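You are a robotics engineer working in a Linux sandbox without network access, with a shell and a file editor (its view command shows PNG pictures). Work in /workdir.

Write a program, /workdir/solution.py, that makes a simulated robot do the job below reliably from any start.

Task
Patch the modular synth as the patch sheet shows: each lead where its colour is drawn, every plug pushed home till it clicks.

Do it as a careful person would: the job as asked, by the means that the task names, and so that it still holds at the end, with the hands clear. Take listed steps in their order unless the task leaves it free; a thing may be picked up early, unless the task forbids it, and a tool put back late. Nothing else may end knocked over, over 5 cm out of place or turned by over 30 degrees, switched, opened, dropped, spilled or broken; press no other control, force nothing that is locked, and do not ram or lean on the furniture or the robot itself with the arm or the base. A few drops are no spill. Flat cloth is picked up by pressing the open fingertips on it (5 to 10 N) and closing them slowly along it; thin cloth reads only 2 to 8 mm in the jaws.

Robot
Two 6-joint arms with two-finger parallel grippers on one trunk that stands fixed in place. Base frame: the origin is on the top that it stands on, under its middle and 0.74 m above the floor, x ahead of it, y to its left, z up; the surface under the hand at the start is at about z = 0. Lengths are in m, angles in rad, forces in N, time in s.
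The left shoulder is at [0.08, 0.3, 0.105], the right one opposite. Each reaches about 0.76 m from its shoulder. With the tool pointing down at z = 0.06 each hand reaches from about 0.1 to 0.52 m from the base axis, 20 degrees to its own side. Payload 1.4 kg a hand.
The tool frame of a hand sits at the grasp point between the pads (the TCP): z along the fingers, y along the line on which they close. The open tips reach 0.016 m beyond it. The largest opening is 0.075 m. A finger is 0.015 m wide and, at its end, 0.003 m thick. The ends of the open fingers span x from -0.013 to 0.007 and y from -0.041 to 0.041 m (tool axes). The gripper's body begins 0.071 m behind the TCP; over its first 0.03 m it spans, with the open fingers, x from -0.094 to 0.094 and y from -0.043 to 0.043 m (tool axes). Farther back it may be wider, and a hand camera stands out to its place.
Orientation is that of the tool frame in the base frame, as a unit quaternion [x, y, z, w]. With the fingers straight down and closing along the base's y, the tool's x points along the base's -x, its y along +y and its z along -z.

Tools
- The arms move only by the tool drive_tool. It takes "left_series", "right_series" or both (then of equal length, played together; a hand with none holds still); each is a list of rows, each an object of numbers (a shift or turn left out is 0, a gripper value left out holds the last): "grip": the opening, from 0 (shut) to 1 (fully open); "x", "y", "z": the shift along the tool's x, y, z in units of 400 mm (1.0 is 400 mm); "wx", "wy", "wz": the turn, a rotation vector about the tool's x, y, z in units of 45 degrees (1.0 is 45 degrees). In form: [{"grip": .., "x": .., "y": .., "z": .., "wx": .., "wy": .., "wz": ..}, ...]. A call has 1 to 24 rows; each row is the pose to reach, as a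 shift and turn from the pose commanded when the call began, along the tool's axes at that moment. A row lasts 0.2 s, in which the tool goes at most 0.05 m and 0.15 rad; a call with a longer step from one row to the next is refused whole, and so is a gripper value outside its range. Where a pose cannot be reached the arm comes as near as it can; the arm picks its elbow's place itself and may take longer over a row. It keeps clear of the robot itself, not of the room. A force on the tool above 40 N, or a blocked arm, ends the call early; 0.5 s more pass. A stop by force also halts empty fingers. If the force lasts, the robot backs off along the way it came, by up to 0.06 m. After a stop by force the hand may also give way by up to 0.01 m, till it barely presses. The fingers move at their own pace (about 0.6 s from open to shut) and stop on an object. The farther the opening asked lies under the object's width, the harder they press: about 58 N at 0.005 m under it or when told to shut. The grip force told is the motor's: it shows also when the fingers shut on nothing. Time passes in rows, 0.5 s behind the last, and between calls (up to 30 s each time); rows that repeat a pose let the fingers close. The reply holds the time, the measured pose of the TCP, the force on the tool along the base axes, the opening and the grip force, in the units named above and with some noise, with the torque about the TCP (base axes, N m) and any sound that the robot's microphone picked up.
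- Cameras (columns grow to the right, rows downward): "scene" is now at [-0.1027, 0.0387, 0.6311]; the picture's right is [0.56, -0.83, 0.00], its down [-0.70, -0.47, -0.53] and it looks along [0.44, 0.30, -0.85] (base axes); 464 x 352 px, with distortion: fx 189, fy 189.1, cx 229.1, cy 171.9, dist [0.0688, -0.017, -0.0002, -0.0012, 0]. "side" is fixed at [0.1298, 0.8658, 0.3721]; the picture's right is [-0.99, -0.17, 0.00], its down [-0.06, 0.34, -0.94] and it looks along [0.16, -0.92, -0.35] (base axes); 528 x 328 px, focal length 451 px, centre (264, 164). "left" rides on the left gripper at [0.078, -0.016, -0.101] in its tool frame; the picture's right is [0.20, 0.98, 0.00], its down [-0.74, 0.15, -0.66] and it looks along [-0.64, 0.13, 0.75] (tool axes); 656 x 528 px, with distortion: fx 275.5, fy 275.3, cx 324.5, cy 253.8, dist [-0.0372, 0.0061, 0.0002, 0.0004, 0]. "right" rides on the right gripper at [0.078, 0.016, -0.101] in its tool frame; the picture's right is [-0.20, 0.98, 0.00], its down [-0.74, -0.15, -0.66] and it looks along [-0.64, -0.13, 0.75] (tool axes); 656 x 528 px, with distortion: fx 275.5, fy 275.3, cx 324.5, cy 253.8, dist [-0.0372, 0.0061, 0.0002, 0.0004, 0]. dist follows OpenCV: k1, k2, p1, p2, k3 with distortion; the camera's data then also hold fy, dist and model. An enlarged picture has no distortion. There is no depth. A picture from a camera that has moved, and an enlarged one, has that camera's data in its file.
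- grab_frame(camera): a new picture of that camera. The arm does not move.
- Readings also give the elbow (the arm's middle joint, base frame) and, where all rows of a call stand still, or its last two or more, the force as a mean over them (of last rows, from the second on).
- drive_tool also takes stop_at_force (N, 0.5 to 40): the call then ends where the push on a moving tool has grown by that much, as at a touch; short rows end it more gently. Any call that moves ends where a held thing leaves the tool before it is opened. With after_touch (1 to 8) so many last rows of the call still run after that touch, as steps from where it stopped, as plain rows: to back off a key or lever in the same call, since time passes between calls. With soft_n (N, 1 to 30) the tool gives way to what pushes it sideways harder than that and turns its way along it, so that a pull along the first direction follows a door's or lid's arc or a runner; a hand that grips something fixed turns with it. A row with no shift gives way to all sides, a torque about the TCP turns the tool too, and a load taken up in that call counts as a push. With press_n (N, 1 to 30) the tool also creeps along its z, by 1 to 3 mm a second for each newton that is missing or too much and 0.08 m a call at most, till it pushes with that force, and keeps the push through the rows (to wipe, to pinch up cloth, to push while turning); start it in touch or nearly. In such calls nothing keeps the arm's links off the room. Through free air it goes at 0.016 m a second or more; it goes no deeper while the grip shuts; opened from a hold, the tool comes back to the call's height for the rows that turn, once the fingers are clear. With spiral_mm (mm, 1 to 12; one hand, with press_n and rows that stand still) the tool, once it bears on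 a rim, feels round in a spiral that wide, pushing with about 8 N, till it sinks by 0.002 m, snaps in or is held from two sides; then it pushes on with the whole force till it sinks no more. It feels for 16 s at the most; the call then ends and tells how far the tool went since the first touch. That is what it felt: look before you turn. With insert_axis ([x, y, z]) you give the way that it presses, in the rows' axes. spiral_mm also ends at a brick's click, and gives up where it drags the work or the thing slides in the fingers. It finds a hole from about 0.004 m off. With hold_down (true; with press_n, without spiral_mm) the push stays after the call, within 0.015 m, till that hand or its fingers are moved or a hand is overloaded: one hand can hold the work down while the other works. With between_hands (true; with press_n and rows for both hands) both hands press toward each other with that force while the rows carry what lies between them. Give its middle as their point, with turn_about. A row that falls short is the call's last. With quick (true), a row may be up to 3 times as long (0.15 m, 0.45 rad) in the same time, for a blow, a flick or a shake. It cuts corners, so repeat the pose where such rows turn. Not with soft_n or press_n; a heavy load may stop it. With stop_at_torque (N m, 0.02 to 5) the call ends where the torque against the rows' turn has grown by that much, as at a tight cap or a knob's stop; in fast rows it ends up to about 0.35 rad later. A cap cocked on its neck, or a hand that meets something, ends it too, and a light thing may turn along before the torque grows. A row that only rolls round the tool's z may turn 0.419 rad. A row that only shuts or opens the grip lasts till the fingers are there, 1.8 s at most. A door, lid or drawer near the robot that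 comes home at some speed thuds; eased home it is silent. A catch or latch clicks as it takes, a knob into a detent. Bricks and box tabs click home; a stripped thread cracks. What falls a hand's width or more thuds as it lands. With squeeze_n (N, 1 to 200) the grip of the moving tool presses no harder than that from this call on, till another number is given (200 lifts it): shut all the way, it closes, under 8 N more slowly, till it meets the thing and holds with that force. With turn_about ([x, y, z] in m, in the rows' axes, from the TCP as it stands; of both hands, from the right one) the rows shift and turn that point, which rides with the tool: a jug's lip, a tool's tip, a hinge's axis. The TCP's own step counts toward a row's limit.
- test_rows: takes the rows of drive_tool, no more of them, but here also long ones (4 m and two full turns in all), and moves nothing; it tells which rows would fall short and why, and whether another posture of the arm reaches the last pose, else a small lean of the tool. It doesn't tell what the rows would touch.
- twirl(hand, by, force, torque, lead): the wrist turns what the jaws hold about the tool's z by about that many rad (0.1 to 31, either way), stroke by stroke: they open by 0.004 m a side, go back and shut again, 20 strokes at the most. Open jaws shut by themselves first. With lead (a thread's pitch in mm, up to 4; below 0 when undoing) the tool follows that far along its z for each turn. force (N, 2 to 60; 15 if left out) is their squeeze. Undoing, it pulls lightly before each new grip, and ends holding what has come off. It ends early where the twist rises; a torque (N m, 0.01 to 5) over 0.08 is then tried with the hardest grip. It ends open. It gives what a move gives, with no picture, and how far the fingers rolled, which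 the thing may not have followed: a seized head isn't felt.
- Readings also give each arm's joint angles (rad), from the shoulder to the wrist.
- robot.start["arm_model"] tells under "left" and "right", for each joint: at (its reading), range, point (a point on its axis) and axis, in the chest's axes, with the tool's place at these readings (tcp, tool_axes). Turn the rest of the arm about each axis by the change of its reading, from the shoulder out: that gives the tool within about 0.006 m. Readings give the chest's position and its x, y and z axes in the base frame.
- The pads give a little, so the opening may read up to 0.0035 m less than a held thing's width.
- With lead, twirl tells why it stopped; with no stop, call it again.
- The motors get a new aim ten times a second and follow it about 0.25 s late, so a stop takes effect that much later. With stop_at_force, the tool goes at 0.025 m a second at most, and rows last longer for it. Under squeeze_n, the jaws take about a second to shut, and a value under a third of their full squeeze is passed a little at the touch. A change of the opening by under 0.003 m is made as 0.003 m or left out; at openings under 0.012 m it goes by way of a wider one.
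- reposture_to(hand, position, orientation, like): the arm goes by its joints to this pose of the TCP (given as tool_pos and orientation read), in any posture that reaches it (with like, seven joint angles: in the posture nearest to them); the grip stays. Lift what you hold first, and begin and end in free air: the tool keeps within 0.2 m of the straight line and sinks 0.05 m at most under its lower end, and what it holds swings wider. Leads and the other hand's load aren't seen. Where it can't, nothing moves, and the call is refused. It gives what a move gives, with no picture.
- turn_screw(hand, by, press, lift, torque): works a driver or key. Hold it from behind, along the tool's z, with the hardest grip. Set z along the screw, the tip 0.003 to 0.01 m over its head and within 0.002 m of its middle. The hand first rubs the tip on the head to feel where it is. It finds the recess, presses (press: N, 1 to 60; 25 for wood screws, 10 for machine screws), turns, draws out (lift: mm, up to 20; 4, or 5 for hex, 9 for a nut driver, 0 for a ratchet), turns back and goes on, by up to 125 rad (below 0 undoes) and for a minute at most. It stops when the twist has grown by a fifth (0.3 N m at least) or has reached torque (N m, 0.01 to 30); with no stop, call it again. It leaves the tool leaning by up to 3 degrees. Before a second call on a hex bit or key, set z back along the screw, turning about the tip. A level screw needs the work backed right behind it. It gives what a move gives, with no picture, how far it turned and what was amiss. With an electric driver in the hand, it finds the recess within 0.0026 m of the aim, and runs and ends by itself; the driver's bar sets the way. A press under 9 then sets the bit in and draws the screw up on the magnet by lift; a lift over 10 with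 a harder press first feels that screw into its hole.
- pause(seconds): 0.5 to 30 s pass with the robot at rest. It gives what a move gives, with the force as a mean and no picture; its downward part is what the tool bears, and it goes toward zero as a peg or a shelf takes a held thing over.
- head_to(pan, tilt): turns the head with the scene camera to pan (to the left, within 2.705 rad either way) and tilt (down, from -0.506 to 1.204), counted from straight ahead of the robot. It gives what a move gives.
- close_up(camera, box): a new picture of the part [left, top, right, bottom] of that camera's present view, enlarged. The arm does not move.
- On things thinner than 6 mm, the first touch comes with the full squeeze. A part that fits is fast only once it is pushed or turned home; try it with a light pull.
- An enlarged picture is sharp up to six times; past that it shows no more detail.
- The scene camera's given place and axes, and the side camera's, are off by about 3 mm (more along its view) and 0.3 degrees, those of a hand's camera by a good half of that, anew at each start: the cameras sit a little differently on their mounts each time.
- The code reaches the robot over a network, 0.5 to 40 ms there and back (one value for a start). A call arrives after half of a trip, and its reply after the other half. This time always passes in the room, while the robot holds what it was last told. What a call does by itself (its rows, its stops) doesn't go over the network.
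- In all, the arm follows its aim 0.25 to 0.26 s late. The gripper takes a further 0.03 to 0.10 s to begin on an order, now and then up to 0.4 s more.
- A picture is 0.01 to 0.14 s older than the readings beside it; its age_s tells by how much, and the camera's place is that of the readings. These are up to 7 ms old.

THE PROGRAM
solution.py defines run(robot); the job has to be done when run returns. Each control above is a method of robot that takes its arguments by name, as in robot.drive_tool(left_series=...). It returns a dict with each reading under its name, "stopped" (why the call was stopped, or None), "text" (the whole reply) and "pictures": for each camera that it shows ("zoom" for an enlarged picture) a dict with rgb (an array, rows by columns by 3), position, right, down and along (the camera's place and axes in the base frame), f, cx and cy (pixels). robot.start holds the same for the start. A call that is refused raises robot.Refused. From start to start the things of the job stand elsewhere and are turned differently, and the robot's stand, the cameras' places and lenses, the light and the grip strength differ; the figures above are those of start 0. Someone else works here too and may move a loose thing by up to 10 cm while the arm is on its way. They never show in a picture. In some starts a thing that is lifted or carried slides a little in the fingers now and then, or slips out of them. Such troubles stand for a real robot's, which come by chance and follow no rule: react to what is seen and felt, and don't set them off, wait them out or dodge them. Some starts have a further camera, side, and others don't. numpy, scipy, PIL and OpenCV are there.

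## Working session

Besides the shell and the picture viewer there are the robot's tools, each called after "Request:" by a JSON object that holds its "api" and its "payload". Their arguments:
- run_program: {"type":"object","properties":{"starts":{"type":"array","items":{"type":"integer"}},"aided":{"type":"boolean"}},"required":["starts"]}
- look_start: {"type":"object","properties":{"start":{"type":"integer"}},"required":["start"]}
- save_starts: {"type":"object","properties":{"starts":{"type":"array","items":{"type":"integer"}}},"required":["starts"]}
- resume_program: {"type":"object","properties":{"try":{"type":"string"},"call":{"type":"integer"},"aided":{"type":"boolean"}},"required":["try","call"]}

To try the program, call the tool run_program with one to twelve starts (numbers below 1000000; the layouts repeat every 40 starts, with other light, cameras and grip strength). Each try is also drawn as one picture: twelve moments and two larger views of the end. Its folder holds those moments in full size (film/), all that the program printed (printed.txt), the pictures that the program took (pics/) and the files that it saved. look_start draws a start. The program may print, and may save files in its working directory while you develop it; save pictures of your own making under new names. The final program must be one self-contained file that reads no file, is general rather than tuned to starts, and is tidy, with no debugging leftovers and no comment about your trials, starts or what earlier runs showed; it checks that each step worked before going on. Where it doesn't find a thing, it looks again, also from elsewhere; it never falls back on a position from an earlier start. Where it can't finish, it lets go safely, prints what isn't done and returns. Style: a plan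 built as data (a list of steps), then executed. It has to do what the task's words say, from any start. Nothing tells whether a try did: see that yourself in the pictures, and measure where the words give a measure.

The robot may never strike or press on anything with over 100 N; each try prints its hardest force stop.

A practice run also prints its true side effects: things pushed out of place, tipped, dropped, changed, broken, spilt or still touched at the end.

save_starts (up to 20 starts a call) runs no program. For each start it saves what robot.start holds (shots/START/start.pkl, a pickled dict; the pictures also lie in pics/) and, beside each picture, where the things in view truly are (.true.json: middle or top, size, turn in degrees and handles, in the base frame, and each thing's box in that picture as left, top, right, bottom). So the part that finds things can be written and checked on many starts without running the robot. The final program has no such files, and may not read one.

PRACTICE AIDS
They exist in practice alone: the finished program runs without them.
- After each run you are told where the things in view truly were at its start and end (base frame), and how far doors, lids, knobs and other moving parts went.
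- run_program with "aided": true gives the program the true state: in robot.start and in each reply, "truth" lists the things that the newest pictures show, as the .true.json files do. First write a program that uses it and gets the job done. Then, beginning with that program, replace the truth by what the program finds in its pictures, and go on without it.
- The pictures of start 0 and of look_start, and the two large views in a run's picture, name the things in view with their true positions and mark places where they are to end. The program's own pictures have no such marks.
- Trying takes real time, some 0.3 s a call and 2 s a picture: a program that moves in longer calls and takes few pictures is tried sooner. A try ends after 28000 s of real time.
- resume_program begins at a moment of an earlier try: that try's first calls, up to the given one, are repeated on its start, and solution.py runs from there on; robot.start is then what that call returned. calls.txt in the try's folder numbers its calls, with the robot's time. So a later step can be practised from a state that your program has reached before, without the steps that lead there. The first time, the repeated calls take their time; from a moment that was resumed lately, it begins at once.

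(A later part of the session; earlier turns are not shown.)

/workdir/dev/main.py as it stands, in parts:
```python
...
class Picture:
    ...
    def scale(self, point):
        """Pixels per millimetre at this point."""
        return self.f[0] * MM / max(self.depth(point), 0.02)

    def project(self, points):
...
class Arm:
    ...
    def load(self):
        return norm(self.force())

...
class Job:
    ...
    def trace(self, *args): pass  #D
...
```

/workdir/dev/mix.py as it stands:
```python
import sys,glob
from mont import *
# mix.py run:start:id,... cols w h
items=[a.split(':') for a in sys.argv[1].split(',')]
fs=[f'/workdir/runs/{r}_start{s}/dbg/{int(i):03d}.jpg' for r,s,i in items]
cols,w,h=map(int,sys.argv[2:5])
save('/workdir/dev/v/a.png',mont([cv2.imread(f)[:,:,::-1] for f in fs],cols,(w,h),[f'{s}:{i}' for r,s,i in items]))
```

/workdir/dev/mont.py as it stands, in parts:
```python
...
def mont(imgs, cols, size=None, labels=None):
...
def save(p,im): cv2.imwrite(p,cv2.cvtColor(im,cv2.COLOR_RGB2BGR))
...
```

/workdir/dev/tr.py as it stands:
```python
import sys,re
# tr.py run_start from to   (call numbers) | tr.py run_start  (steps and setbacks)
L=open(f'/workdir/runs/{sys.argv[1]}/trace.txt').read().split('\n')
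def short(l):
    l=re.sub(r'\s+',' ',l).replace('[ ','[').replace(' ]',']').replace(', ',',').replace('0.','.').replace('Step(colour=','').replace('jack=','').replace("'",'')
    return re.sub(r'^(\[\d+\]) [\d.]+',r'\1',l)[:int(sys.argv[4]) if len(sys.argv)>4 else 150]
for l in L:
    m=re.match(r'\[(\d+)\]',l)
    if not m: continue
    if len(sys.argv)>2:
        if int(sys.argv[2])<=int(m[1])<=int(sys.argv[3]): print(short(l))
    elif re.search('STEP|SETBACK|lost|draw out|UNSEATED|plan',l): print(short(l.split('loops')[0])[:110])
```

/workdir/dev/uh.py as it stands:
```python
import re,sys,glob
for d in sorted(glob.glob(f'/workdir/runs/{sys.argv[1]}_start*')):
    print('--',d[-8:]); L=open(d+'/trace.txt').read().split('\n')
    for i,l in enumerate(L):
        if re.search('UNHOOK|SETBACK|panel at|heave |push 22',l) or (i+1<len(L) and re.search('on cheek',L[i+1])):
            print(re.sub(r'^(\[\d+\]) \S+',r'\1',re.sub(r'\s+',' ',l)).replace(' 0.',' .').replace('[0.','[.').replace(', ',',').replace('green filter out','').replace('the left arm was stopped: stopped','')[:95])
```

View /workdir/dev/v/a.png

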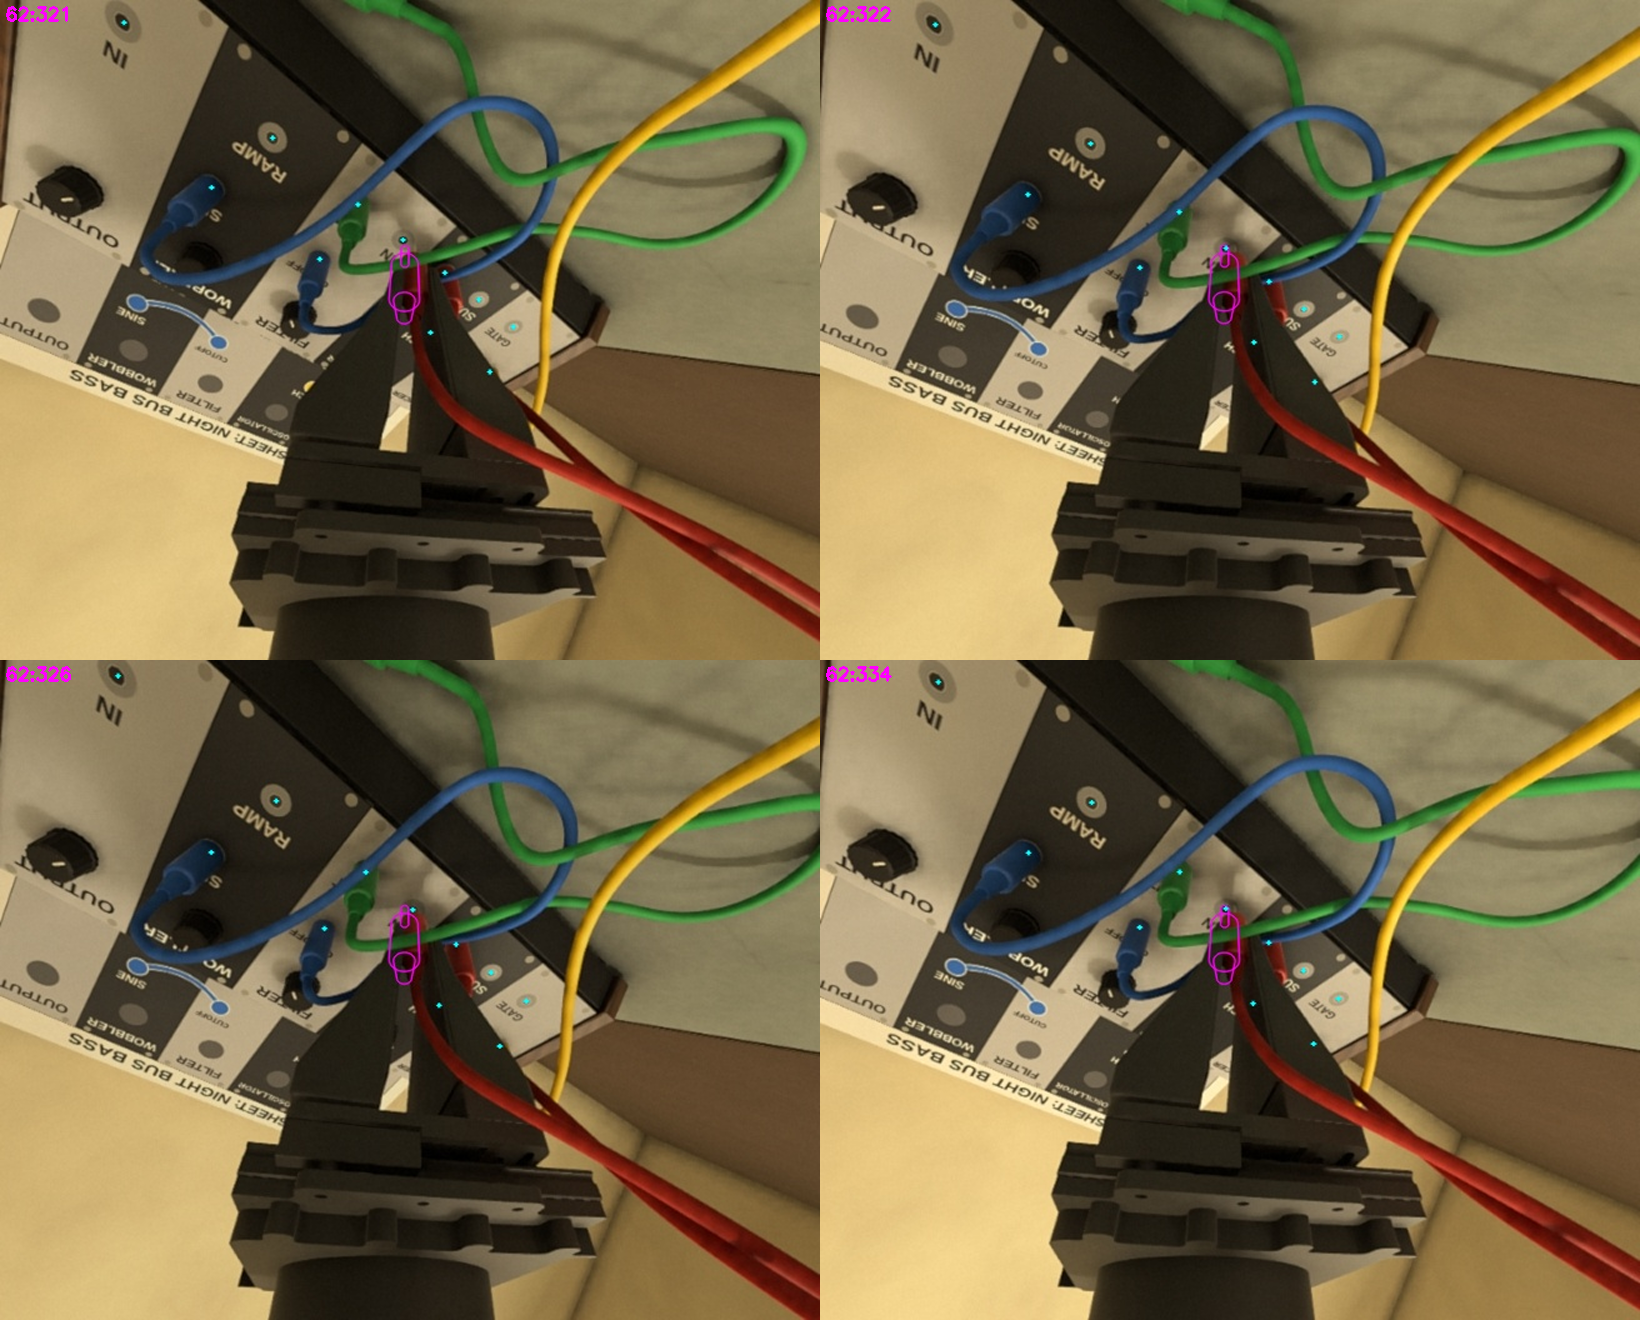

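```bash
cd /workdir/dev; cat > y1.py <<'EOF'
import glob,re,numpy as np
for d in sorted(glob.glob('/workdir/runs/0[345][1247]_start*/trace.txt')):
    ys=[];sh=[]
    for l in open(d):
        m=re.search(r'in hand ([\d.]+) \[([^\]]*)\]',l)
        if m:
            sh.append(float(m[1]))
            if float(m[1])>0.72: ys.append(float(m[2].split()[1]))
    if len(ys)>10:
        ys=np.array(ys); print(d.split('/')[-2][:3]+'_'+d.split('start')[1].split('/')[0],len(sh),len(ys),'y med %.1f  5%% %.1f 95%% %.1f zero %.2f'%(np.median(ys),*np.percentile(ys,[5,95]),np.mean(ys==0)))
EOF
python3 y1.py; ls ../runs/051_start62/pics | head -5; ls ../runs/051_start62/pics | wc -l; cat ../runs/051_start62/pics/000_left.json ../start0/pics/000_left.json
```

```text
034_12 91 41 y med -1.9  5% -2.2 95% -1.6 zero 0.00
034_13 64 47 y med 1.1  5% 0.7 95% 1.4 zero 0.00
034_14 54 45 y med 0.2  5% -0.1 95% 0.5 zero 0.20
034_16 70 47 y med 1.3  5% 1.0 95% 1.6 zero 0.00
034_17 58 49 y med -0.1  5% -0.3 95% 0.3 zero 0.18
034_18 63 55 y med -1.3  5% -1.5 95% -0.9 zero 0.00
034_19 68 53 y med -1.4  5% -1.8 95% -1.0 zero 0.00
034_20 92 71 y med -0.4  5% -0.9 95% -0.1 zero 0.04
034_21 50 33 y med 1.6  5% 1.4 95% 1.9 zero 0.00
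034_22 83 56 y med 0.1  5% -0.3 95% 0.3 zero 0.14
034_23 85 70 y med 0.2  5% -0.2 95% 0.7 zero 0.13
037_15 100 62 y med 0.6  5% 0.2 95% 1.0 zero 0.00
037_24 59 45 y med -0.3  5% -0.6 95% 0.1 zero 0.16
037_26 82 69 y med 0.2  5% -0.2 95% 0.6 zero 0.12
037_28 73 68 y med -1.3  5% -1.7 95% -0.9 zero 0.00
037_29 49 41 y med 0.1  5% -0.2 95% 0.4 zero 0.20
037_30 73 62 y med -2.0  5% -2.4 95% -1.7 zero 0.00
037_32 69 41 y med 0.2  5% -0.1 95% 0.6 zero 0.12
037_33 56 51 y med 0.0  5% -0.3 95% 0.4 zero 0.14
037_34 82 63 y med 1.4  5% 1.1 95% 1.8 zero 0.00
037_35 69 43 y med 0.3  5% -0.1 95% 0.5 zero 0.09
037_36 68 61 y med -0.8  5% -1.2 95% -0.5 zero 0.00
037_38 46 41 y med -0.4  5% -0.7 95% -0.1 zero 0.00
042_29 111 66 y med 0.1  5% -0.3 95% 0.5 zero 0.17
042_38 57 53 y med -0.3  5% -0.6 95% 0.0 zero 0.06
042_39 52 49 y med 0.6  5% 0.2 95% 1.0 zero 0.00
042_43 61 51 y med 0.3  5% -0.0 95% 0.7 zero 0.06
042_46 56 46 y med -0.2  5% -0.5 95% 0.0 zero 0.09
042_50 73 56 y med 0.0  5% -0.4 95% 0.3 zero 0.11
042_52 74 43 y med -1.4  5% -1.7 95% -1.0 zero 0.00
042_53 60 49 y med 1.3  5% 1.0 95% 1.7 zero 0.00
042_54 79 69 y med -0.3  5% -0.7 95% 0.1 zero 0.10
042_55 102 34 y med 1.5  5% 1.0 95% 2.0 zero 0.00
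042_56 57 39 y med 0.4  5% 0.1 95% 0.7 zero 0.00
042_57 66 56 y med -0.6  5% -0.8 95% -0.1 zero 0.02
051_108 58 55 y med -1.3  5% -1.6 95% -0.9 zero 0.00
051_28 55 52 y med -1.3  5% -1.8 95% -0.9 zero 0.00
051_58 67 57 y med 0.8  5% 0.4 95% 1.1 zero 0.00
051_59 70 65 y med -0.7  5% -1.0 95% -0.4 zero 0.00
051_60 99 70 y med -0.9  5% -1.4 95% -0.6 zero 0.00
051_61 61 53 y med 1.1  5% 0.7 95% 1.3 zero 0.00
051_62 503 405 y med 0.0  5% -0.1 95% 3.0 zero 0.72
051_63 53 35 y med 0.0  5% -0.4 95% 0.3 zero 0.11
051_64 119 101 y med 1.5  5% 1.0 95% 2.0 zero 0.00
051_66 79 77 y med 0.4  5% 0.1 95% 0.7 zero 0.05
051_67 67 60 y med -2.3  5% -2.6 95% -1.9 zero 0.00
051_68 65 51 y med 0.0  5% -0.5 95% 0.4 zero 0.10
000_left.json
000_left.png
000_right.json
000_right.png
000_scene.json
1752
{"position": [0.3203, 0.2765, 0.2212], "right": [-0.2081, 0.9779, -0.02], "down": [0.7369, 0.1702, 0.6543], "along": [0.6433, 0.1214, -0.756], "f": 275.5, "cx": 324.5, "cy": 253.8, "fy": 275.3, "dist": [-0.0372, 0.0061, 0.0002, 0.0004, 0], "model": "radial", "age_s": 0.112}{"position": [0.3183, 0.2787, 0.2189], "right": [-0.2101, 0.9775, -0.0208], "down": [0.7246, 0.17, 0.6679], "along": [0.6563, 0.1252, -0.744], "f": 275.5, "cx": 324.5, "cy": 253.8, "fy": 275.3, "dist": [-0.0372, 0.0061, 0.0002, 0.0004, 0], "model": "radial", "age_s": 0.013}
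```

```bash
cd /workdir/dev; python3 tr.py 051_start62 838 852 220; python3 tr.py 051_start62 999 1036 220;  python3 tr.py 051_start62 1240 1262 220
```

```text
[838] left [.297 .453 .199] err [-3.3,2.6,-1.3] F [1.7,.2,1.1] w .0262
[838] STEP yellow,sequencer pitch,loops=(blue,))
[839] synth .51 [.427 .193 .074]
[839] <202> panel at [.428 .193 .075] -5.4
[844] <203> plugs yellow [.91,.65,.59,.56] [(([.263,.275]),(-6.0),([.,-55.,.,.])),(([.278,.426]),(6.0),([.01,-55. ,. ,.]))]
[845] grip left .022 .0223
[845] route left 1 .086
[846] left [.264 .405 .167] err [-2.4,-1.0,-2.6] F [-.3,1.2,1.0] w .0223
[849] left [.266 .406 .077] err [.6,-.5,-.2] F [-1.7,-.5,.8] w .0223
[850] <204> watch left .36 .19 [-9.4 3.1 -17.6] [-5. 3. -11.] in tool [33.2 1.8 84.6]
[851] <205> watch left .46 .15 [-13.6 9.8 -21.7] [1. -. 6.] in tool [32.5 17.8 9.1]
[851] SETBACK yellow sequencer pitch the left hands camera doesnt show the yellow plug where it should be
[852] <206> snap
[999] left [.392 .327 .174] err [.8,-.4,-2.7] F [-.7,-.7,-2.1] w .0172
[999] STEP yellow,oscillator pitch,loops=(blue,))
[999] route left 1 .018
[1003] left [.297 .445 .202] err [-2.7,-4.7,2.5] F [1.7,1.3,1.8] w .0172
[1004] synth .51 [.427 .193 .074]
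[1004] <248> panel at [.428 .193 .075] -5.4
[1008] <249> plugs yellow [.78,.53] [(([.226,.465]),(-126.0),([.111,8. ,. ,.]))]
[1009] grip left .022 .0223
[1009] route left 1 .089
[1010] left [.237 .479 .168] err [1.8,.6,-2.1] F [-1.4,-2.1,-2.0] w .0223
[1013] left [.238 .481 .078] err [1.5,1.0,.3] F [.3,.5,.8] w .0223
[1014] <250> watch left .11 .0 [-2.6 1.1 .] [. . .] in tool [8.2 3.9 74.2]
[1015] <251> watch left .11 .0 [6.4 1.1 2.1] [. . .] in tool [3.3 -3.4 71.3]
[1015] SETBACK yellow oscillator pitch the left hands camera doesnt show the yellow plug where it should be
[1016] <252> snap
[1017] grip left .026 .0262
[1019] left [.242 .486 .142] err [.2,-.8,.8] F [.9,-1.4,-1.7] w .0262
[1020] left [.243 .487 .17] err [1.8,2.0,.0] F [1.1,.0,-1.7] w .0262
[1020] route left 1 .092
[1022] left [.298 .448 .197] err [-2.2,-2.5,-3.1] F [.9,1.0,1.4] w .0262
[1022] STEP yellow,oscillator pitch,loops=(blue,))
[1023] synth .51 [.427 .193 .074]
[1023] <253> panel at [.428 .193 .075] -5.4
[1027] <254> plugs yellow [.77,.54] [(([.259,.521]),(-156.0),([.195,9. ,. ,-.003]))]
[1028] grip left .022 .0223
[1028] route left 1 .088
[1029] left [.272 .53 .169] err [.3,.6,-.5] F [-.5,-2.2,-2.5] w .0223
[1032] left [.272 .53 .078] err [-.6,-.3,.2] F [.9,.1,1.4] w .0223
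[1033] <255> watch left .13 .0 [.7 -1.8 -.4] [. . .] in tool [15.5 -4.7 72.6]
[1034] <256> watch left .13 .0 [.6 -2.2 -.7] [. . .] in tool [15.8 -5. 72.9]
[1034] SETBACK yellow oscillator pitch the left hands camera doesnt show the yellow plug where it should be
[1035] <257> snap
[1036] grip left .026 .0262
[1248] left [.297 .448 .203] err [-3.0,-1.5,2.6] F [-.5,-1.4,-1.8] w .0172
[1249] synth .52 [.422 .192 .074]
[1249] <298> panel at [.424 .192 .075] -3.3
[1253] <299> plugs red [.87,.52] [(([.201,.151]),(-12.0),([.,-55.,.,.]))]
[1254] grip left .022 .0223
[1254] route left 1 .067
[1256] left [.211 .168 .167] err [.6,-2.8,-2.3] F [-2.4,.8,-1.9] w .0223
[1259] left [.214 .172 .074] err [1.5,1.4,-3.0] F [.8,.0,1.3] w .0223
[1260] <300> watch left .54 .13 [-5.4 -3.9 -6.5] [3. -2. 1.] in tool [17.2 -3.6 78.9]
[1261] <301> watch left .54 .09 [-8.1 -3.6 -7.7] [2. -1. -.] in tool [17. -6.1 8.5]
[1261] SETBACK red filter in the left hands camera doesnt show the red plug where it should be
[1262] <302> snap
```

```bash
cd /workdir/dev; python3 mix.py 051:62:203,051:62:204,051:62:206,051:62:249,051:62:250,051:62:252,051:62:299,051:62:300,051:62:302 3 540 410
```

```text
(no output)
```

View /workdir/dev/v/a.png

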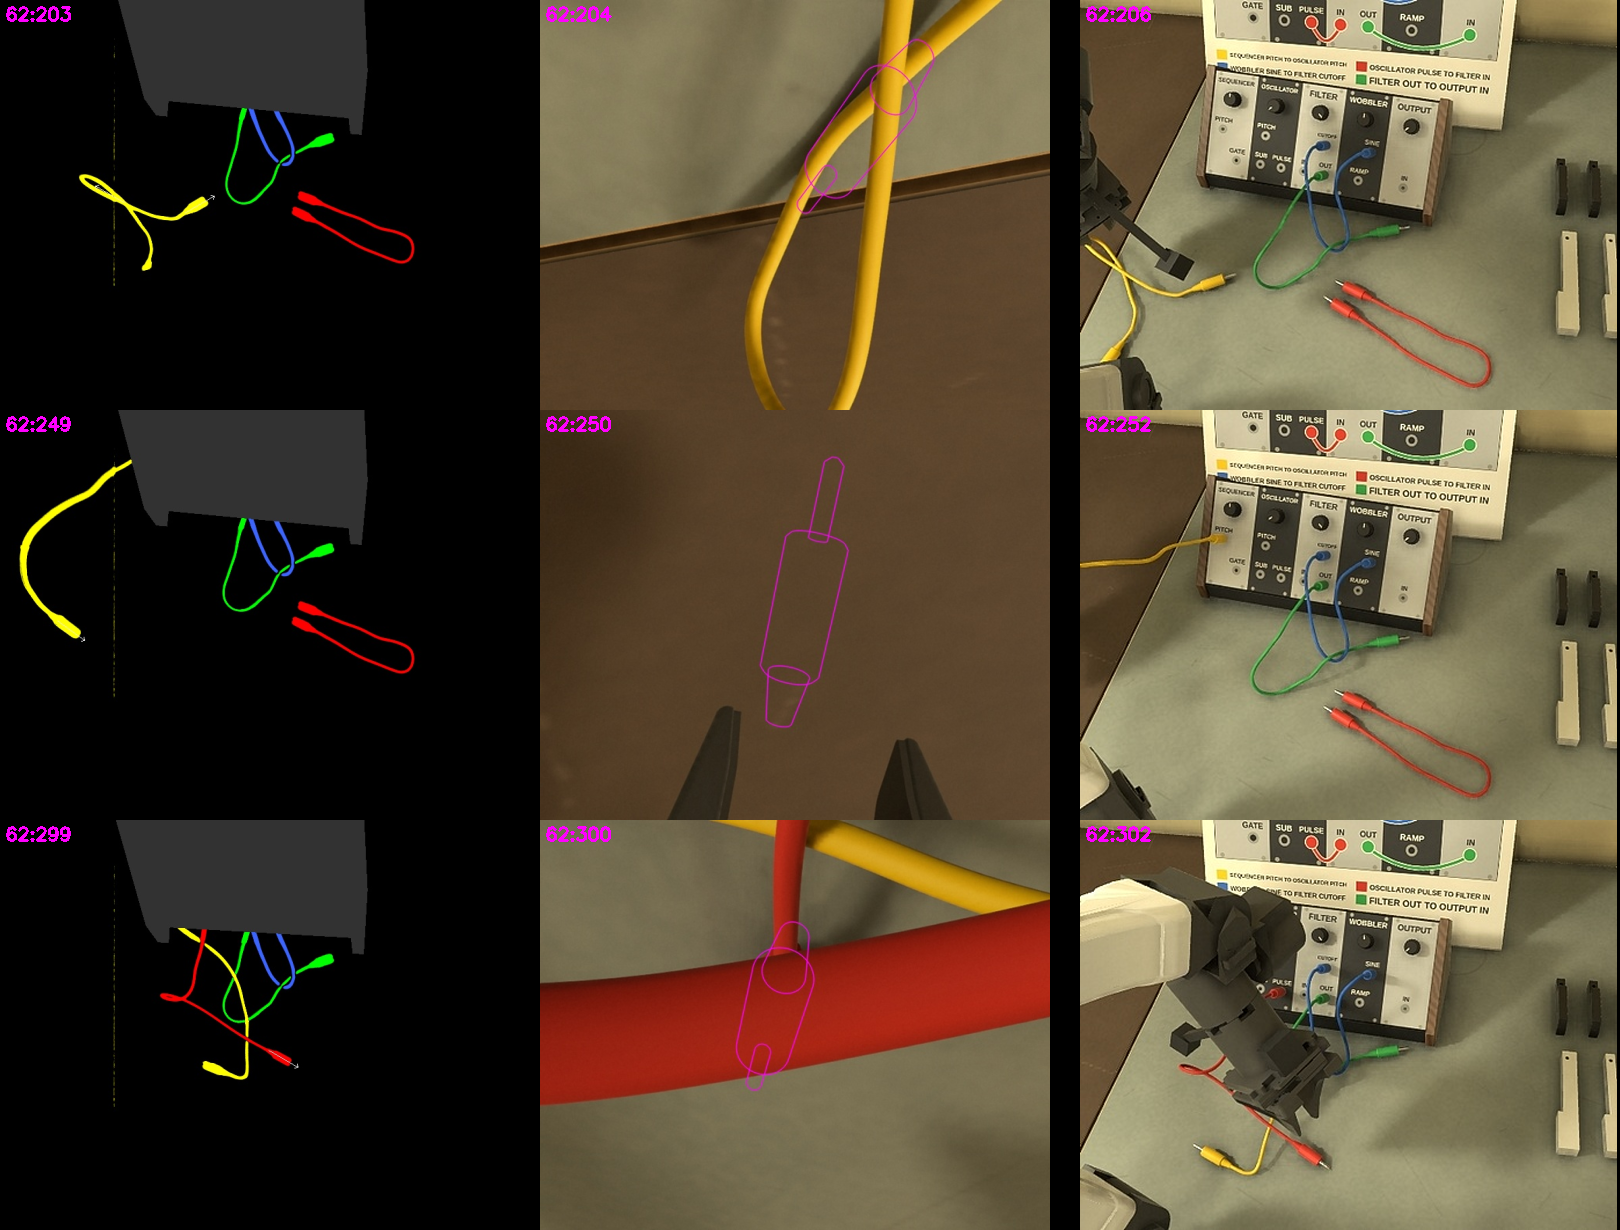

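```bash
cd /workdir/dev; sed -n '1000,1012p' ../runs/051_start62/calls.txt | cut -c1-160; cat sn.py; ls ../runs/051_start62/pics/*.png | wc -l; grep -c "doesn't show" ../runs/0{34,37,42,51}_*/printed.txt | grep -v ':0'
```

```text
1000 1017.0 s drive_tool
1001 1018.1 s drive_tool
1002 1019.2 s drive_tool
1003 1020.4 s drive_tool
1004 1020.4 s close_up
1005 1020.8 s close_up
1006 1020.8 s close_up
1007 1020.9 s close_up
1008 1022.3 s test_rows
1009 1023.4 s drive_tool
1010 1026.2 s drive_tool
1011 1027.6 s drive_tool
1012 1028.7 s drive_tool
import re,sys,subprocess
# sn.py run:start:call ... : the survey picture before and the snap at the setback with this call number
ids=[]
for a in sys.argv[1:]:
    r,s,c=a.split(':'); L=open(f'/workdir/runs/{r}_start{s}/trace.txt').read().split('\n')
    i=next(i for i,l in enumerate(L) if l.startswith(f'[{c}]') and 'SETBACK' in l)
    b=[l for l in L[:i] if 'panel at' in l][-1]
    sn=[l for l in L[i-2:i+2] if ' snap' in l][0]
    ids+= [f"{r}:{s}:{int(re.search(r'<(\d+)>',x)[1])}" for x in (b,sn)]
subprocess.run(['python3','mix.py',','.join(ids),'4','400','320'])
876
../runs/034_start13/printed.txt:1
../runs/034_start15/printed.txt:4
../runs/034_start23/printed.txt:1
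../runs/037_start24/printed.txt:1
../runs/037_start26/printed.txt:1
../runs/037_start28/printed.txt:1
../runs/037_start29/printed.txt:1
../runs/037_start34/printed.txt:1
../runs/042_start50/printed.txt:1
../runs/042_start55/printed.txt:1
../runs/051_start59/printed.txt:1
../runs/051_start62/printed.txt:6
```

```bash
cd /workdir/dev; cat > g1.py <<'EOF'
import glob,json,cv2,sys,numpy as np
from mont import *
d='/workdir/runs/051_start62/pics/'
fs=sorted(glob.glob(d+'*.png'))
print(fs[270:274])
# find table views with the yellow arc: take survey groups near the right time
import re
n=0
L=open('/workdir/runs/051_start62/calls.txt').read().split('\n')
idx={}
for l in L:
    p=l.split()
    if len(p)>3 and p[3] in('close_up','grab_frame'): n+=1; idx[int(p[0])]=n
print(idx[1004],idx[1006],n)
sel=[f for f in fs if int(f.split('/')[-1].split('_')[0]) in (idx[1004],idx[1006],idx[1023],idx[1025])]
print(sel)
save('/workdir/dev/v/a.png',mont([cv2.imread(f)[:,:,::-1] for f in sel],2,(640,480),[f[-14:] for f in sel]))
EOF
python3 g1.py
```

```text
['/workdir/runs/051_start62/pics/1799_zoom.png', '/workdir/runs/051_start62/pics/1806_zoom.png', '/workdir/runs/051_start62/pics/1809_zoom.png', '/workdir/runs/051_start62/pics/181_left.png']
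269 271 872
[]Traceback (most recent call last):
  File "/workdir/dev/g1.py", line 17, in <module>
    save('/workdir/dev/v/a.png',mont([cv2.imread(f)[:,:,::-1] for f in sel],2,(640,480),[f[-14:] for f in sel]))
                                ~~~~^^^^^^^^^^^^^^^^^^^^^^^^^^^^^^^^^^^^^^^^^^^^^^^^^^^^^^^^^^^^^^^^^^^^^^^^^^^
  File "/workdir/dev/mont.py", line 14, in mont
    return np.vstack([np.hstack(out[i:i+cols]) for i in range(0,len(out),cols)])
           ~~~~~~~~~^^^^^^^^^^^^^^^^^^^^^^^^^^^^^^^^^^^^^^^^^^^^^^^^^^^^^^^^^^^^
    return _nx.concatenate(arrs, 0, dtype=dtype, casting=casting)
           ~~~~~~~~~~~~~~~^^^^^^^^^^^^^^^^^^^^^^^^^^^^^^^^^^^^^^^
ValueError: need at least one array to concatenate
```

View /workdir/dev/v/a.png

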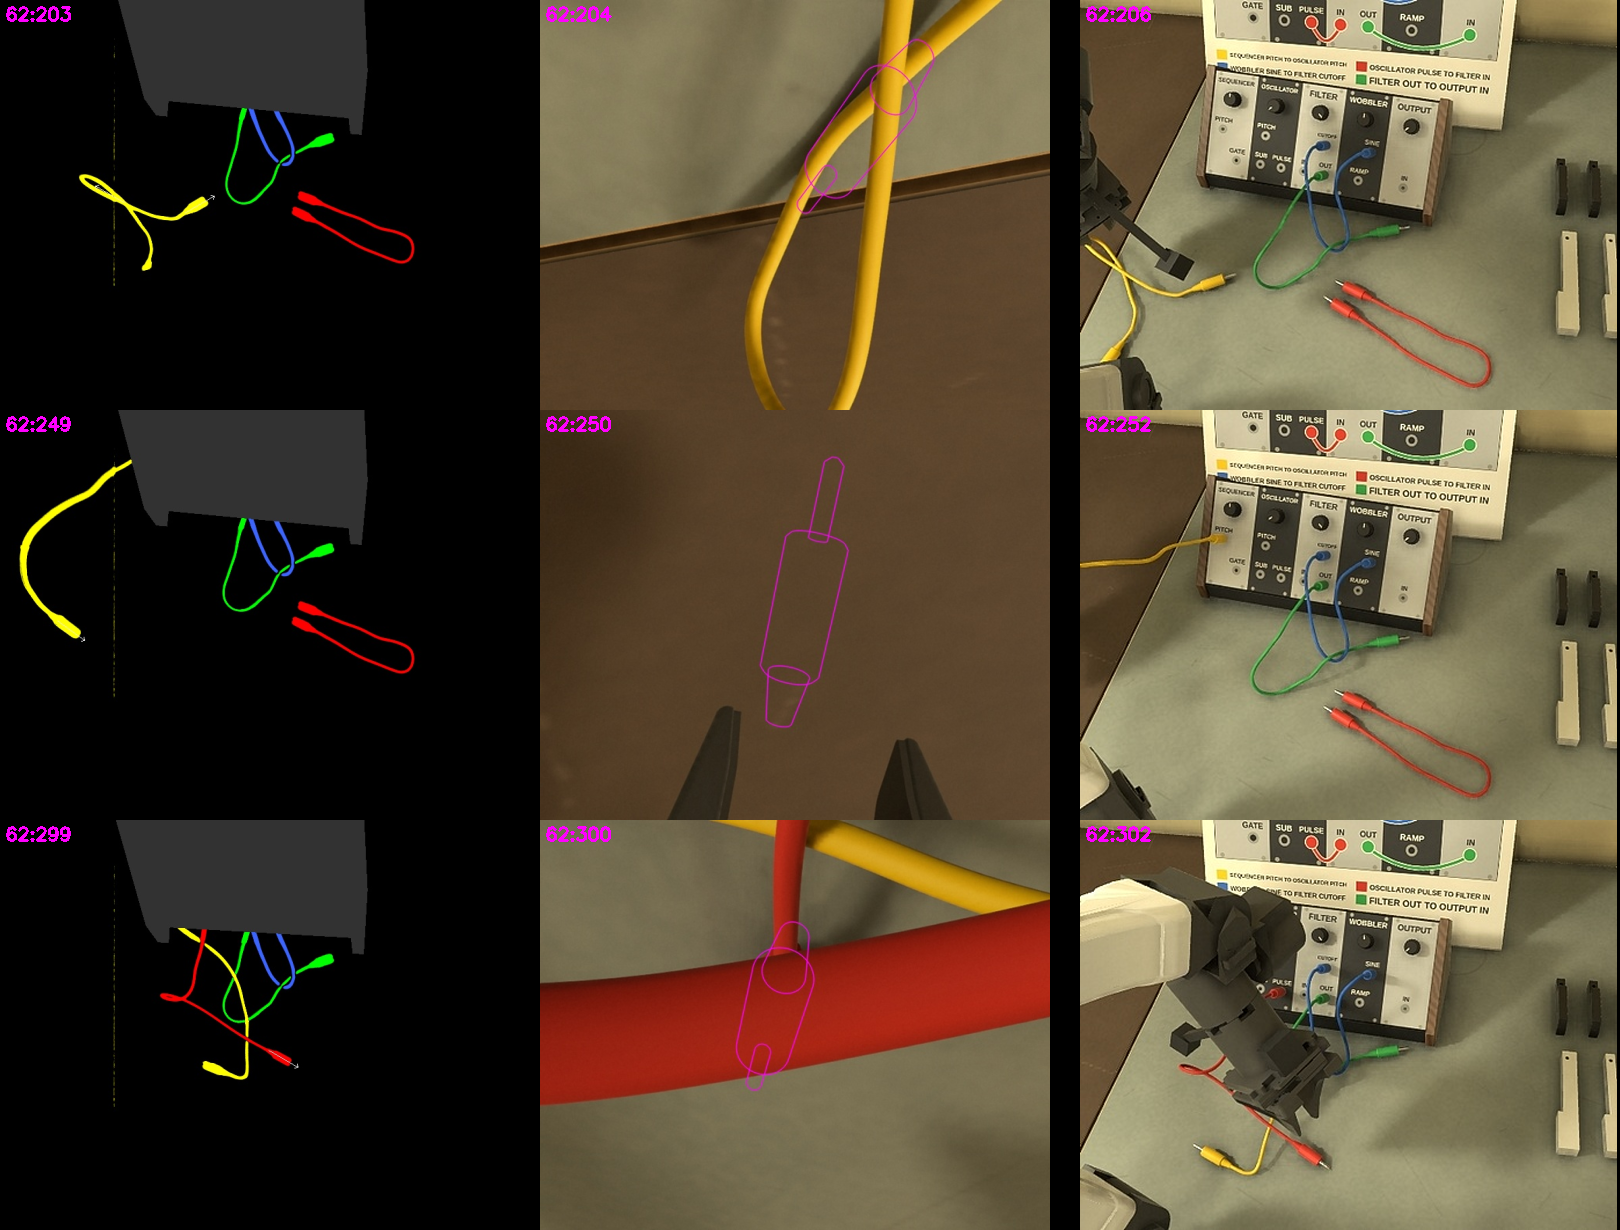

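```bash
cd /workdir/dev; cat > pc.py <<'EOF'
import glob,cv2,sys
from mont import *
# pc.py run_start call,call,... cols w h : the program's own pictures by call number
d=f'/workdir/runs/{sys.argv[1]}/pics/'
sel=[(glob.glob(d+f'{int(c):03d}_*.png') or [None])[0] for c in sys.argv[2].split(',')]
sel=[f for f in sel if f]
cols,w,h=map(int,sys.argv[3:6])
save('/workdir/dev/v/a.png',mont([cv2.imread(f)[:,:,::-1] for f in sel],cols,(w,h),[f.split('/')[-1] for f in sel]))
EOF
python3 pc.py 051_start62 1006,1025 2 560 420
```

```text
Traceback (most recent call last):
  File "/workdir/dev/pc.py", line 8, in <module>
    save('/workdir/dev/v/a.png',mont([cv2.imread(f)[:,:,::-1] for f in sel],cols,(w,h),[f.split('/')[-1] for f in sel]))
                                ~~~~^^^^^^^^^^^^^^^^^^^^^^^^^^^^^^^^^^^^^^^^^^^^^^^^^^^^^^^^^^^^^^^^^^^^^^^^^^^^^^^^^^^
  File "/workdir/dev/mont.py", line 14, in mont
    return np.vstack([np.hstack(out[i:i+cols]) for i in range(0,len(out),cols)])
           ~~~~~~~~~^^^^^^^^^^^^^^^^^^^^^^^^^^^^^^^^^^^^^^^^^^^^^^^^^^^^^^^^^^^^
ValueError: need at least one array to concatenate
```

View /workdir/dev/v/a.png

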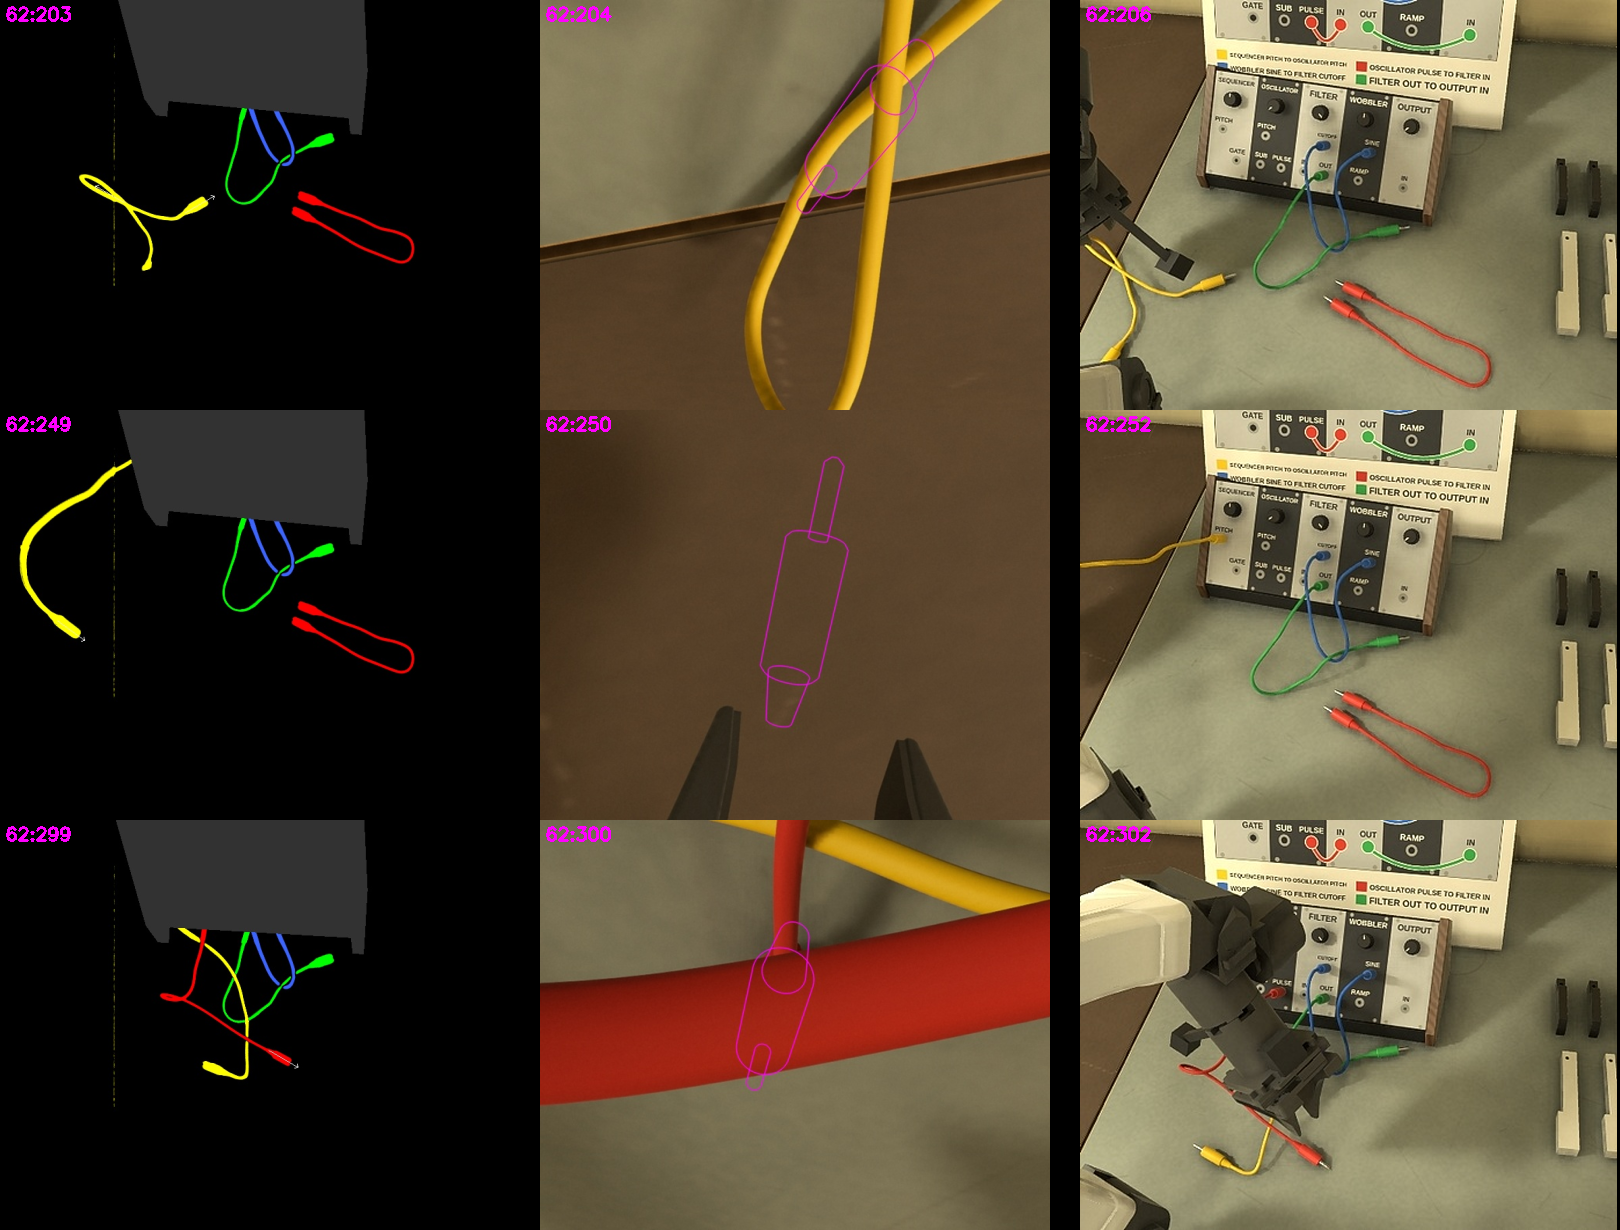

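```bash
cd /workdir/dev; rm v/a.png; ls ../runs/051_start62/pics/*.png | sed 's/.*\///' | sort -n | awk -F_ '$1>=985 && $1<=1040' | tr '\n' ' '; ls ../runs/051_start62/pics/*.png | sed 's/.*\///' | sort -n | tail -2; sed -n '1,14p' ../runs/051_start62/calls.txt | tr '\n' ';';  ls ../runs/051_start62/pics/*.png | sed 's/.*\///' | sort -n | head -14 | tr '\n' ' '
```

```text
987_left.png 989_left.png 991_left.png 993_left.png 995_left.png 998_left.png 1000_left.png 1003_left.png 1005_left.png 1008_left.png 1010_left.png 1012_left.png 1014_left.png 1017_left.png 1019_left.png 1022_left.png 1024_left.png 1027_left.png 1029_left.png 1033_left.png 1035_left.png 1038_left.png 1040_left.png 3281_zoom.png
3282_zoom.png
1 1.4 s drive_tool;2 2.4 s drive_tool;3 5.3 s drive_tool;4 8.6 s drive_tool;5 9.7 s head_to;6 9.7 s grab_frame;7 9.7 s close_up;8 10.3 s close_up;9 10.3 s close_up;10 10.4 s close_up;11 10.7 s close_up;12 14.9 s close_up;13 15.4 s close_up;14 15.4 s close_up;000_left.png 000_right.png 000_scene.png 000_side.png 007_scene.png 008_zoom.png 009_zoom.png 010_zoom.png 011_zoom.png 012_zoom.png 013_zoom.png 015_zoom.png 016_zoom.png 017_zoom.png 
```

```bash
cd /workdir/dev; cat > pc.py <<'EOF'
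import glob,cv2,sys
from mont import *
# pc.py run_start call,call,... cols w h : the program's own pictures by call number
d=f'/workdir/runs/{sys.argv[1]}/'
fs=sorted((f for f in glob.glob(d+'pics/*.png') if not f.split('/')[-1].startswith('000_')),key=lambda f:int(f.split('/')[-1].split('_')[0]))
calls=[int(l.split()[0]) for l in open(d+'calls.txt') if len(l.split())>3 and l.split()[3] in('close_up','grab_frame')]
assert len(fs)==len(calls),(len(fs),len(calls))
want=[min(range(len(calls)),key=lambda i:abs(calls[i]-int(c))) for c in sys.argv[2].split(',')]
cols,w,h=map(int,sys.argv[3:6])
save('/workdir/dev/v/a.png',mont([cv2.imread(fs[i])[:,:,::-1] for i in want],cols,(w,h),[str(calls[i]) for i in want]))
print('ok')
EOF
python3 pc.py 051_start62 1006,1025 2 560 420
```

```text
ok
```

View /workdir/dev/v/a.png

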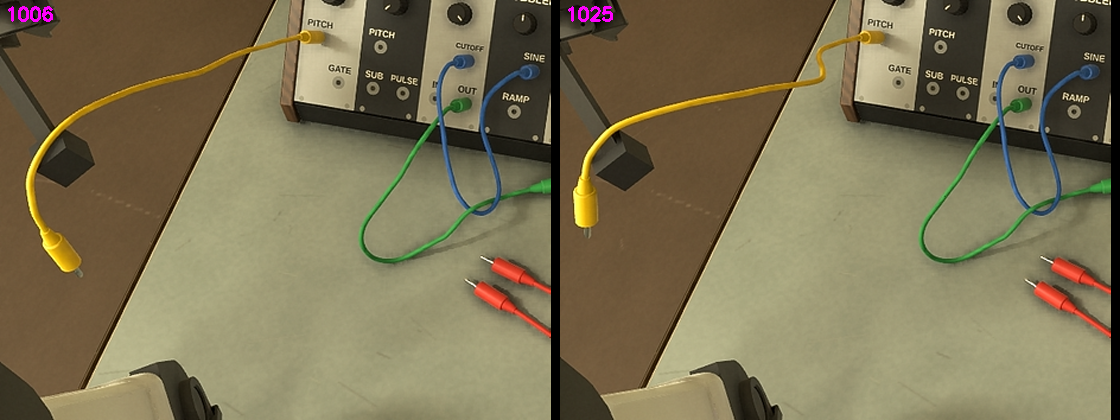

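```bash
cd /workdir/dev; python3 uh.py 051 | cut -c1-170 | grep -v "panel \.\|grip left\|route" | head -60; head -30 probe28.py | cut -c1-160
```

```text
-- start108
[7] <001> panel at [.432 .204 .075] -0.8
[12] <002> panel at [.432 .204 .075] -0.8
[33] SETBACK  something holds the left hand back
[52] <009> panel at [.404 .186 .075] 12.0
[67] SETBACK  the left hand's opening reads 4.0 mm: it has no proper hold
[86] <014> panel at [.404 .186 .075] 12.2
[105] SETBACK  something holds the left hand back
[126] <021> panel at [.404 .186 .075] 12.0
[129] UNHOOK .05 .0030579231158419148
[146] heave [.357 .318 .094] [ -3.7 2.1 -15.1] .0118
[147] SETBACK   in row 11 (left hand): the held thing left the tool; the commanded pose is now 
[158] <024> panel at [.423 .196 .075] 3.1
[230] push 22 stopped in row 6 [2.2,-1.5,.1] heard: snap
[251] <042> panel at [.422 .196 .075] 3.1
[350] push 22 stopped in row 6 [1.7,.0,-1.8] heard: snap
[368] <062> panel at [.422 .196 .075] 3.3
[447] push 22 stopped in row 6 [-0.1,-0.6,.1] heard: snap
[466] <082> panel at [.422 .196 .075] 3.3
[553] push 22 stopped in row 5 [.2,-1.1,-0.4] heard: snap
[563] <103> panel at [.423 .196 .075] 3.3
[638] push 22 stopped in row 6 [1.6,-1.1,-1.3] heard: snap
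[653] <122> panel at [.423 .196 .075] 3.1
[731] push 22 stopped in row 5 [-0.6,-0.7,.2] heard: snap
[746] <140> panel at [.423 .196 .075] 3.3
[816] push 22 stopped in row 6 [1.2,-1.5,-1.4] heard: snap
[832] <158> panel at [.423 .196 .075] 3.2
[836] <159> panel at [.423 .196 .075] 3.2
[909] push 22 stopped in row 6 [1.1,.0,-1.4] heard: snap
[926] <176> panel at [.423 .196 .075] 3.2
[930] <177> panel at [.423 .196 .075] 3.2
-- _start28
[7] <001> panel at [.43 .207 .075] -0.4
[12] <002> panel at [.43 .207 .075] -0.5
[32] SETBACK  something holds the left hand back
[51] <009> panel at [.425 .204 .075] 1.8
[70] SETBACK  something holds the left hand back
[89] <016> panel at [.425 .204 .075] 2.0
[92] UNHOOK .04681316723944659 .0030579231158419876
[108] heave [.405 .341 .092] [ -2.3 2.6 -14.7] .0118
[109] heave [.402 .341 .086] [ 5.1 3.3 -12.3] .0118
[110] heave [.403 .338 .099] [ -0.8 2.7 -13.2] .0118
[111] SETBACK   in row 3 (left hand): the held thing left the tool; the commanded pose is now t
[122] <019> panel at [.424 .204 .075] 2.3
[144] SETBACK  something holds the left hand back
[160] <026> panel at [.414 .198 .075] 6.7
[163] UNHOOK .05 .0030579231158419703
[178] heave [.38 .332 .092] [ -3.5 .5 -15.7] .0118
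[179] heave [.417 .348 .078] [.7 1.5 6.2] .0118
[189] <028> panel at [.43 .205 .075] -0.6
[209] SETBACK green output in something holds the left hand back
[227] <035> panel at [.43 .205 .075] -0.5
[230] UNHOOK .03513656896574857 .0030579231158419807
[246] heave [.416 .344 .089] [ -3.2 2.2 -15.5] .0118
[247] heave [.416 .343 .09 ] [ 4.7 3. -11.7] .0118
[248] heave [.417 .34 .101] [ 1.6 3. -13.1] .0118
[249] SETBACK green output in  in row 5 (left hand): the held thing left the tool; the commande
[260] <038> panel at [.432 .205 .075] -1.3
[280] SETBACK green output in something holds the left hand back
[296] <045> panel at [.422 .2 .075] 2.6

def _run(robot):
    job = Job(robot)
    job.begin()
    left = job.left
    plugs = job.find_plugs("green")
    plug, ways = max(plugs, key=lambda p: p[0][0, 3])
    try:
        job.grab("green", plug, ways[0])
    except Setback as s:
        job.note("SETBACK", s)
    job.snap()
    # where the lead meets the synth
    cells = np.argwhere(job.table.layers["green"] > 0.5)
    places = job.table.place(cells)
    d = np.array([job.off_synth(p)[1] for p in places])
    near = places[d < d.min() + 0.006]
    entry = near[norm(near - plug[:3, 3], axis=1).argmin()]
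    job.note("entry", entry, d.min())
    away = job.off_synth(entry)[0]
    R = left.pose()[:3, :3]
    tail = apply(job.held, PLUG_TAIL)
    for h in np.arange(0.08, 0.41, 0.025):
        M = pose(rot([0, -3.5 * (h - 0.08), 0]) @ R, entry + away * max(0, 0.07 - h / 2) + UP * h, GRASP)
        job.note("room", round(h, 3), round(job.clearance(left, M, 0.01), 3))
        try:
            left.touch(M, 0.01)
        except Setback as s:
            job.note("SETBACK", s)
            break
```

```bash
cd /workdir/dev; ls ../shots | tr '\n' ' '; ls ../runs/051_start28/pics/000* ../runs/051_start68/pics/000*png ../runs/051_start108/pics/000*png | tr '\n' ' '; cat p28c.py; cat resume_base.py | head -30
```

```text
0 1 10 11 12 13 14 15 16 17 18 19 2 20 21 22 23 24 25 26 27 28 29 3 30 31 32 33 34 35 36 37 38 39 4 5 6 7 8 9 ../runs/051_start108/pics/000_left.png ../runs/051_start108/pics/000_right.png ../runs/051_start108/pics/000_scene.png ../runs/051_start108/pics/000_side.png ../runs/051_start28/pics/000_left.json ../runs/051_start28/pics/000_left.png ../runs/051_start28/pics/000_right.json ../runs/051_start28/pics/000_right.png ../runs/051_start28/pics/000_scene.json ../runs/051_start28/pics/000_scene.png ../runs/051_start28/pics/000_side.json ../runs/051_start28/pics/000_side.png ../runs/051_start68/pics/000_left.png ../runs/051_start68/pics/000_right.png ../runs/051_start68/pics/000_scene.png ../runs/051_start68/pics/000_side.png 
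def _run(robot):
    job = Job(robot)
    job.begin()
    plan = make_plan(job)
    for _ in range(6):
        if plan[0].jack not in job.plugged:
            job.plug_in(plan[0])
    job.survey()

PATCH = {"yellow": ["sequencer pitch", "oscillator pitch"], "red": ["oscillator pulse", "filter in"], "blue": ["filter cutoff", "wobbler sine"], "green": ["filter out", "output in"]}
def resumed(robot, start, jacks):
    now = robot._robot.start
    class P:
        def __getattr__(self, name):
            return pickle.load(open(f"/workdir/shots/{start}/start.pkl", "rb")) if name == "start" else getattr(robot, name)
    job = Job(P())
    job.call("pause", seconds=0.5)
    for arm in (job.left, job.right):
        arm.aim = arm.joints()
    job.scene = Picture(robot.grab_frame(camera="scene")["pictures"]["scene"])
    job.patch = PATCH
    job.plugged = {j: c for c in PATCH for j in PATCH[c] if j in jacks}
    return job
```

```bash
cd /workdir/dev; cat > g2.py <<'EOF'
import pickle,cv2,numpy as np
from main import *
from mont import *
ims=[]
for s,cam,r in ((28,'side',0.09),(28,'left',0.07),(28,'scene',0.12)):
    st=pickle.load(open(f'/workdir/shots/{s}/start.pkl','rb'))
    p=Picture(st['pictures'][cam]); pt=np.array([0.42,0.35,0.02])
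    c=p.project(pt); h=max(int(r*1000*p.scale(pt)),20)
    im=cv2.getRectSubPix(p.rgb.astype(np.uint8),(2*h,2*h),tuple(c.tolist()))
    ims.append(cv2.resize((255*(im/255.)**0.6).astype(np.uint8),(520,520),interpolation=cv2.INTER_CUBIC))
save('/workdir/dev/v/a.png',np.hstack(ims)); print('ok')
EOF
python3 g2.py
```

```text
ok
```

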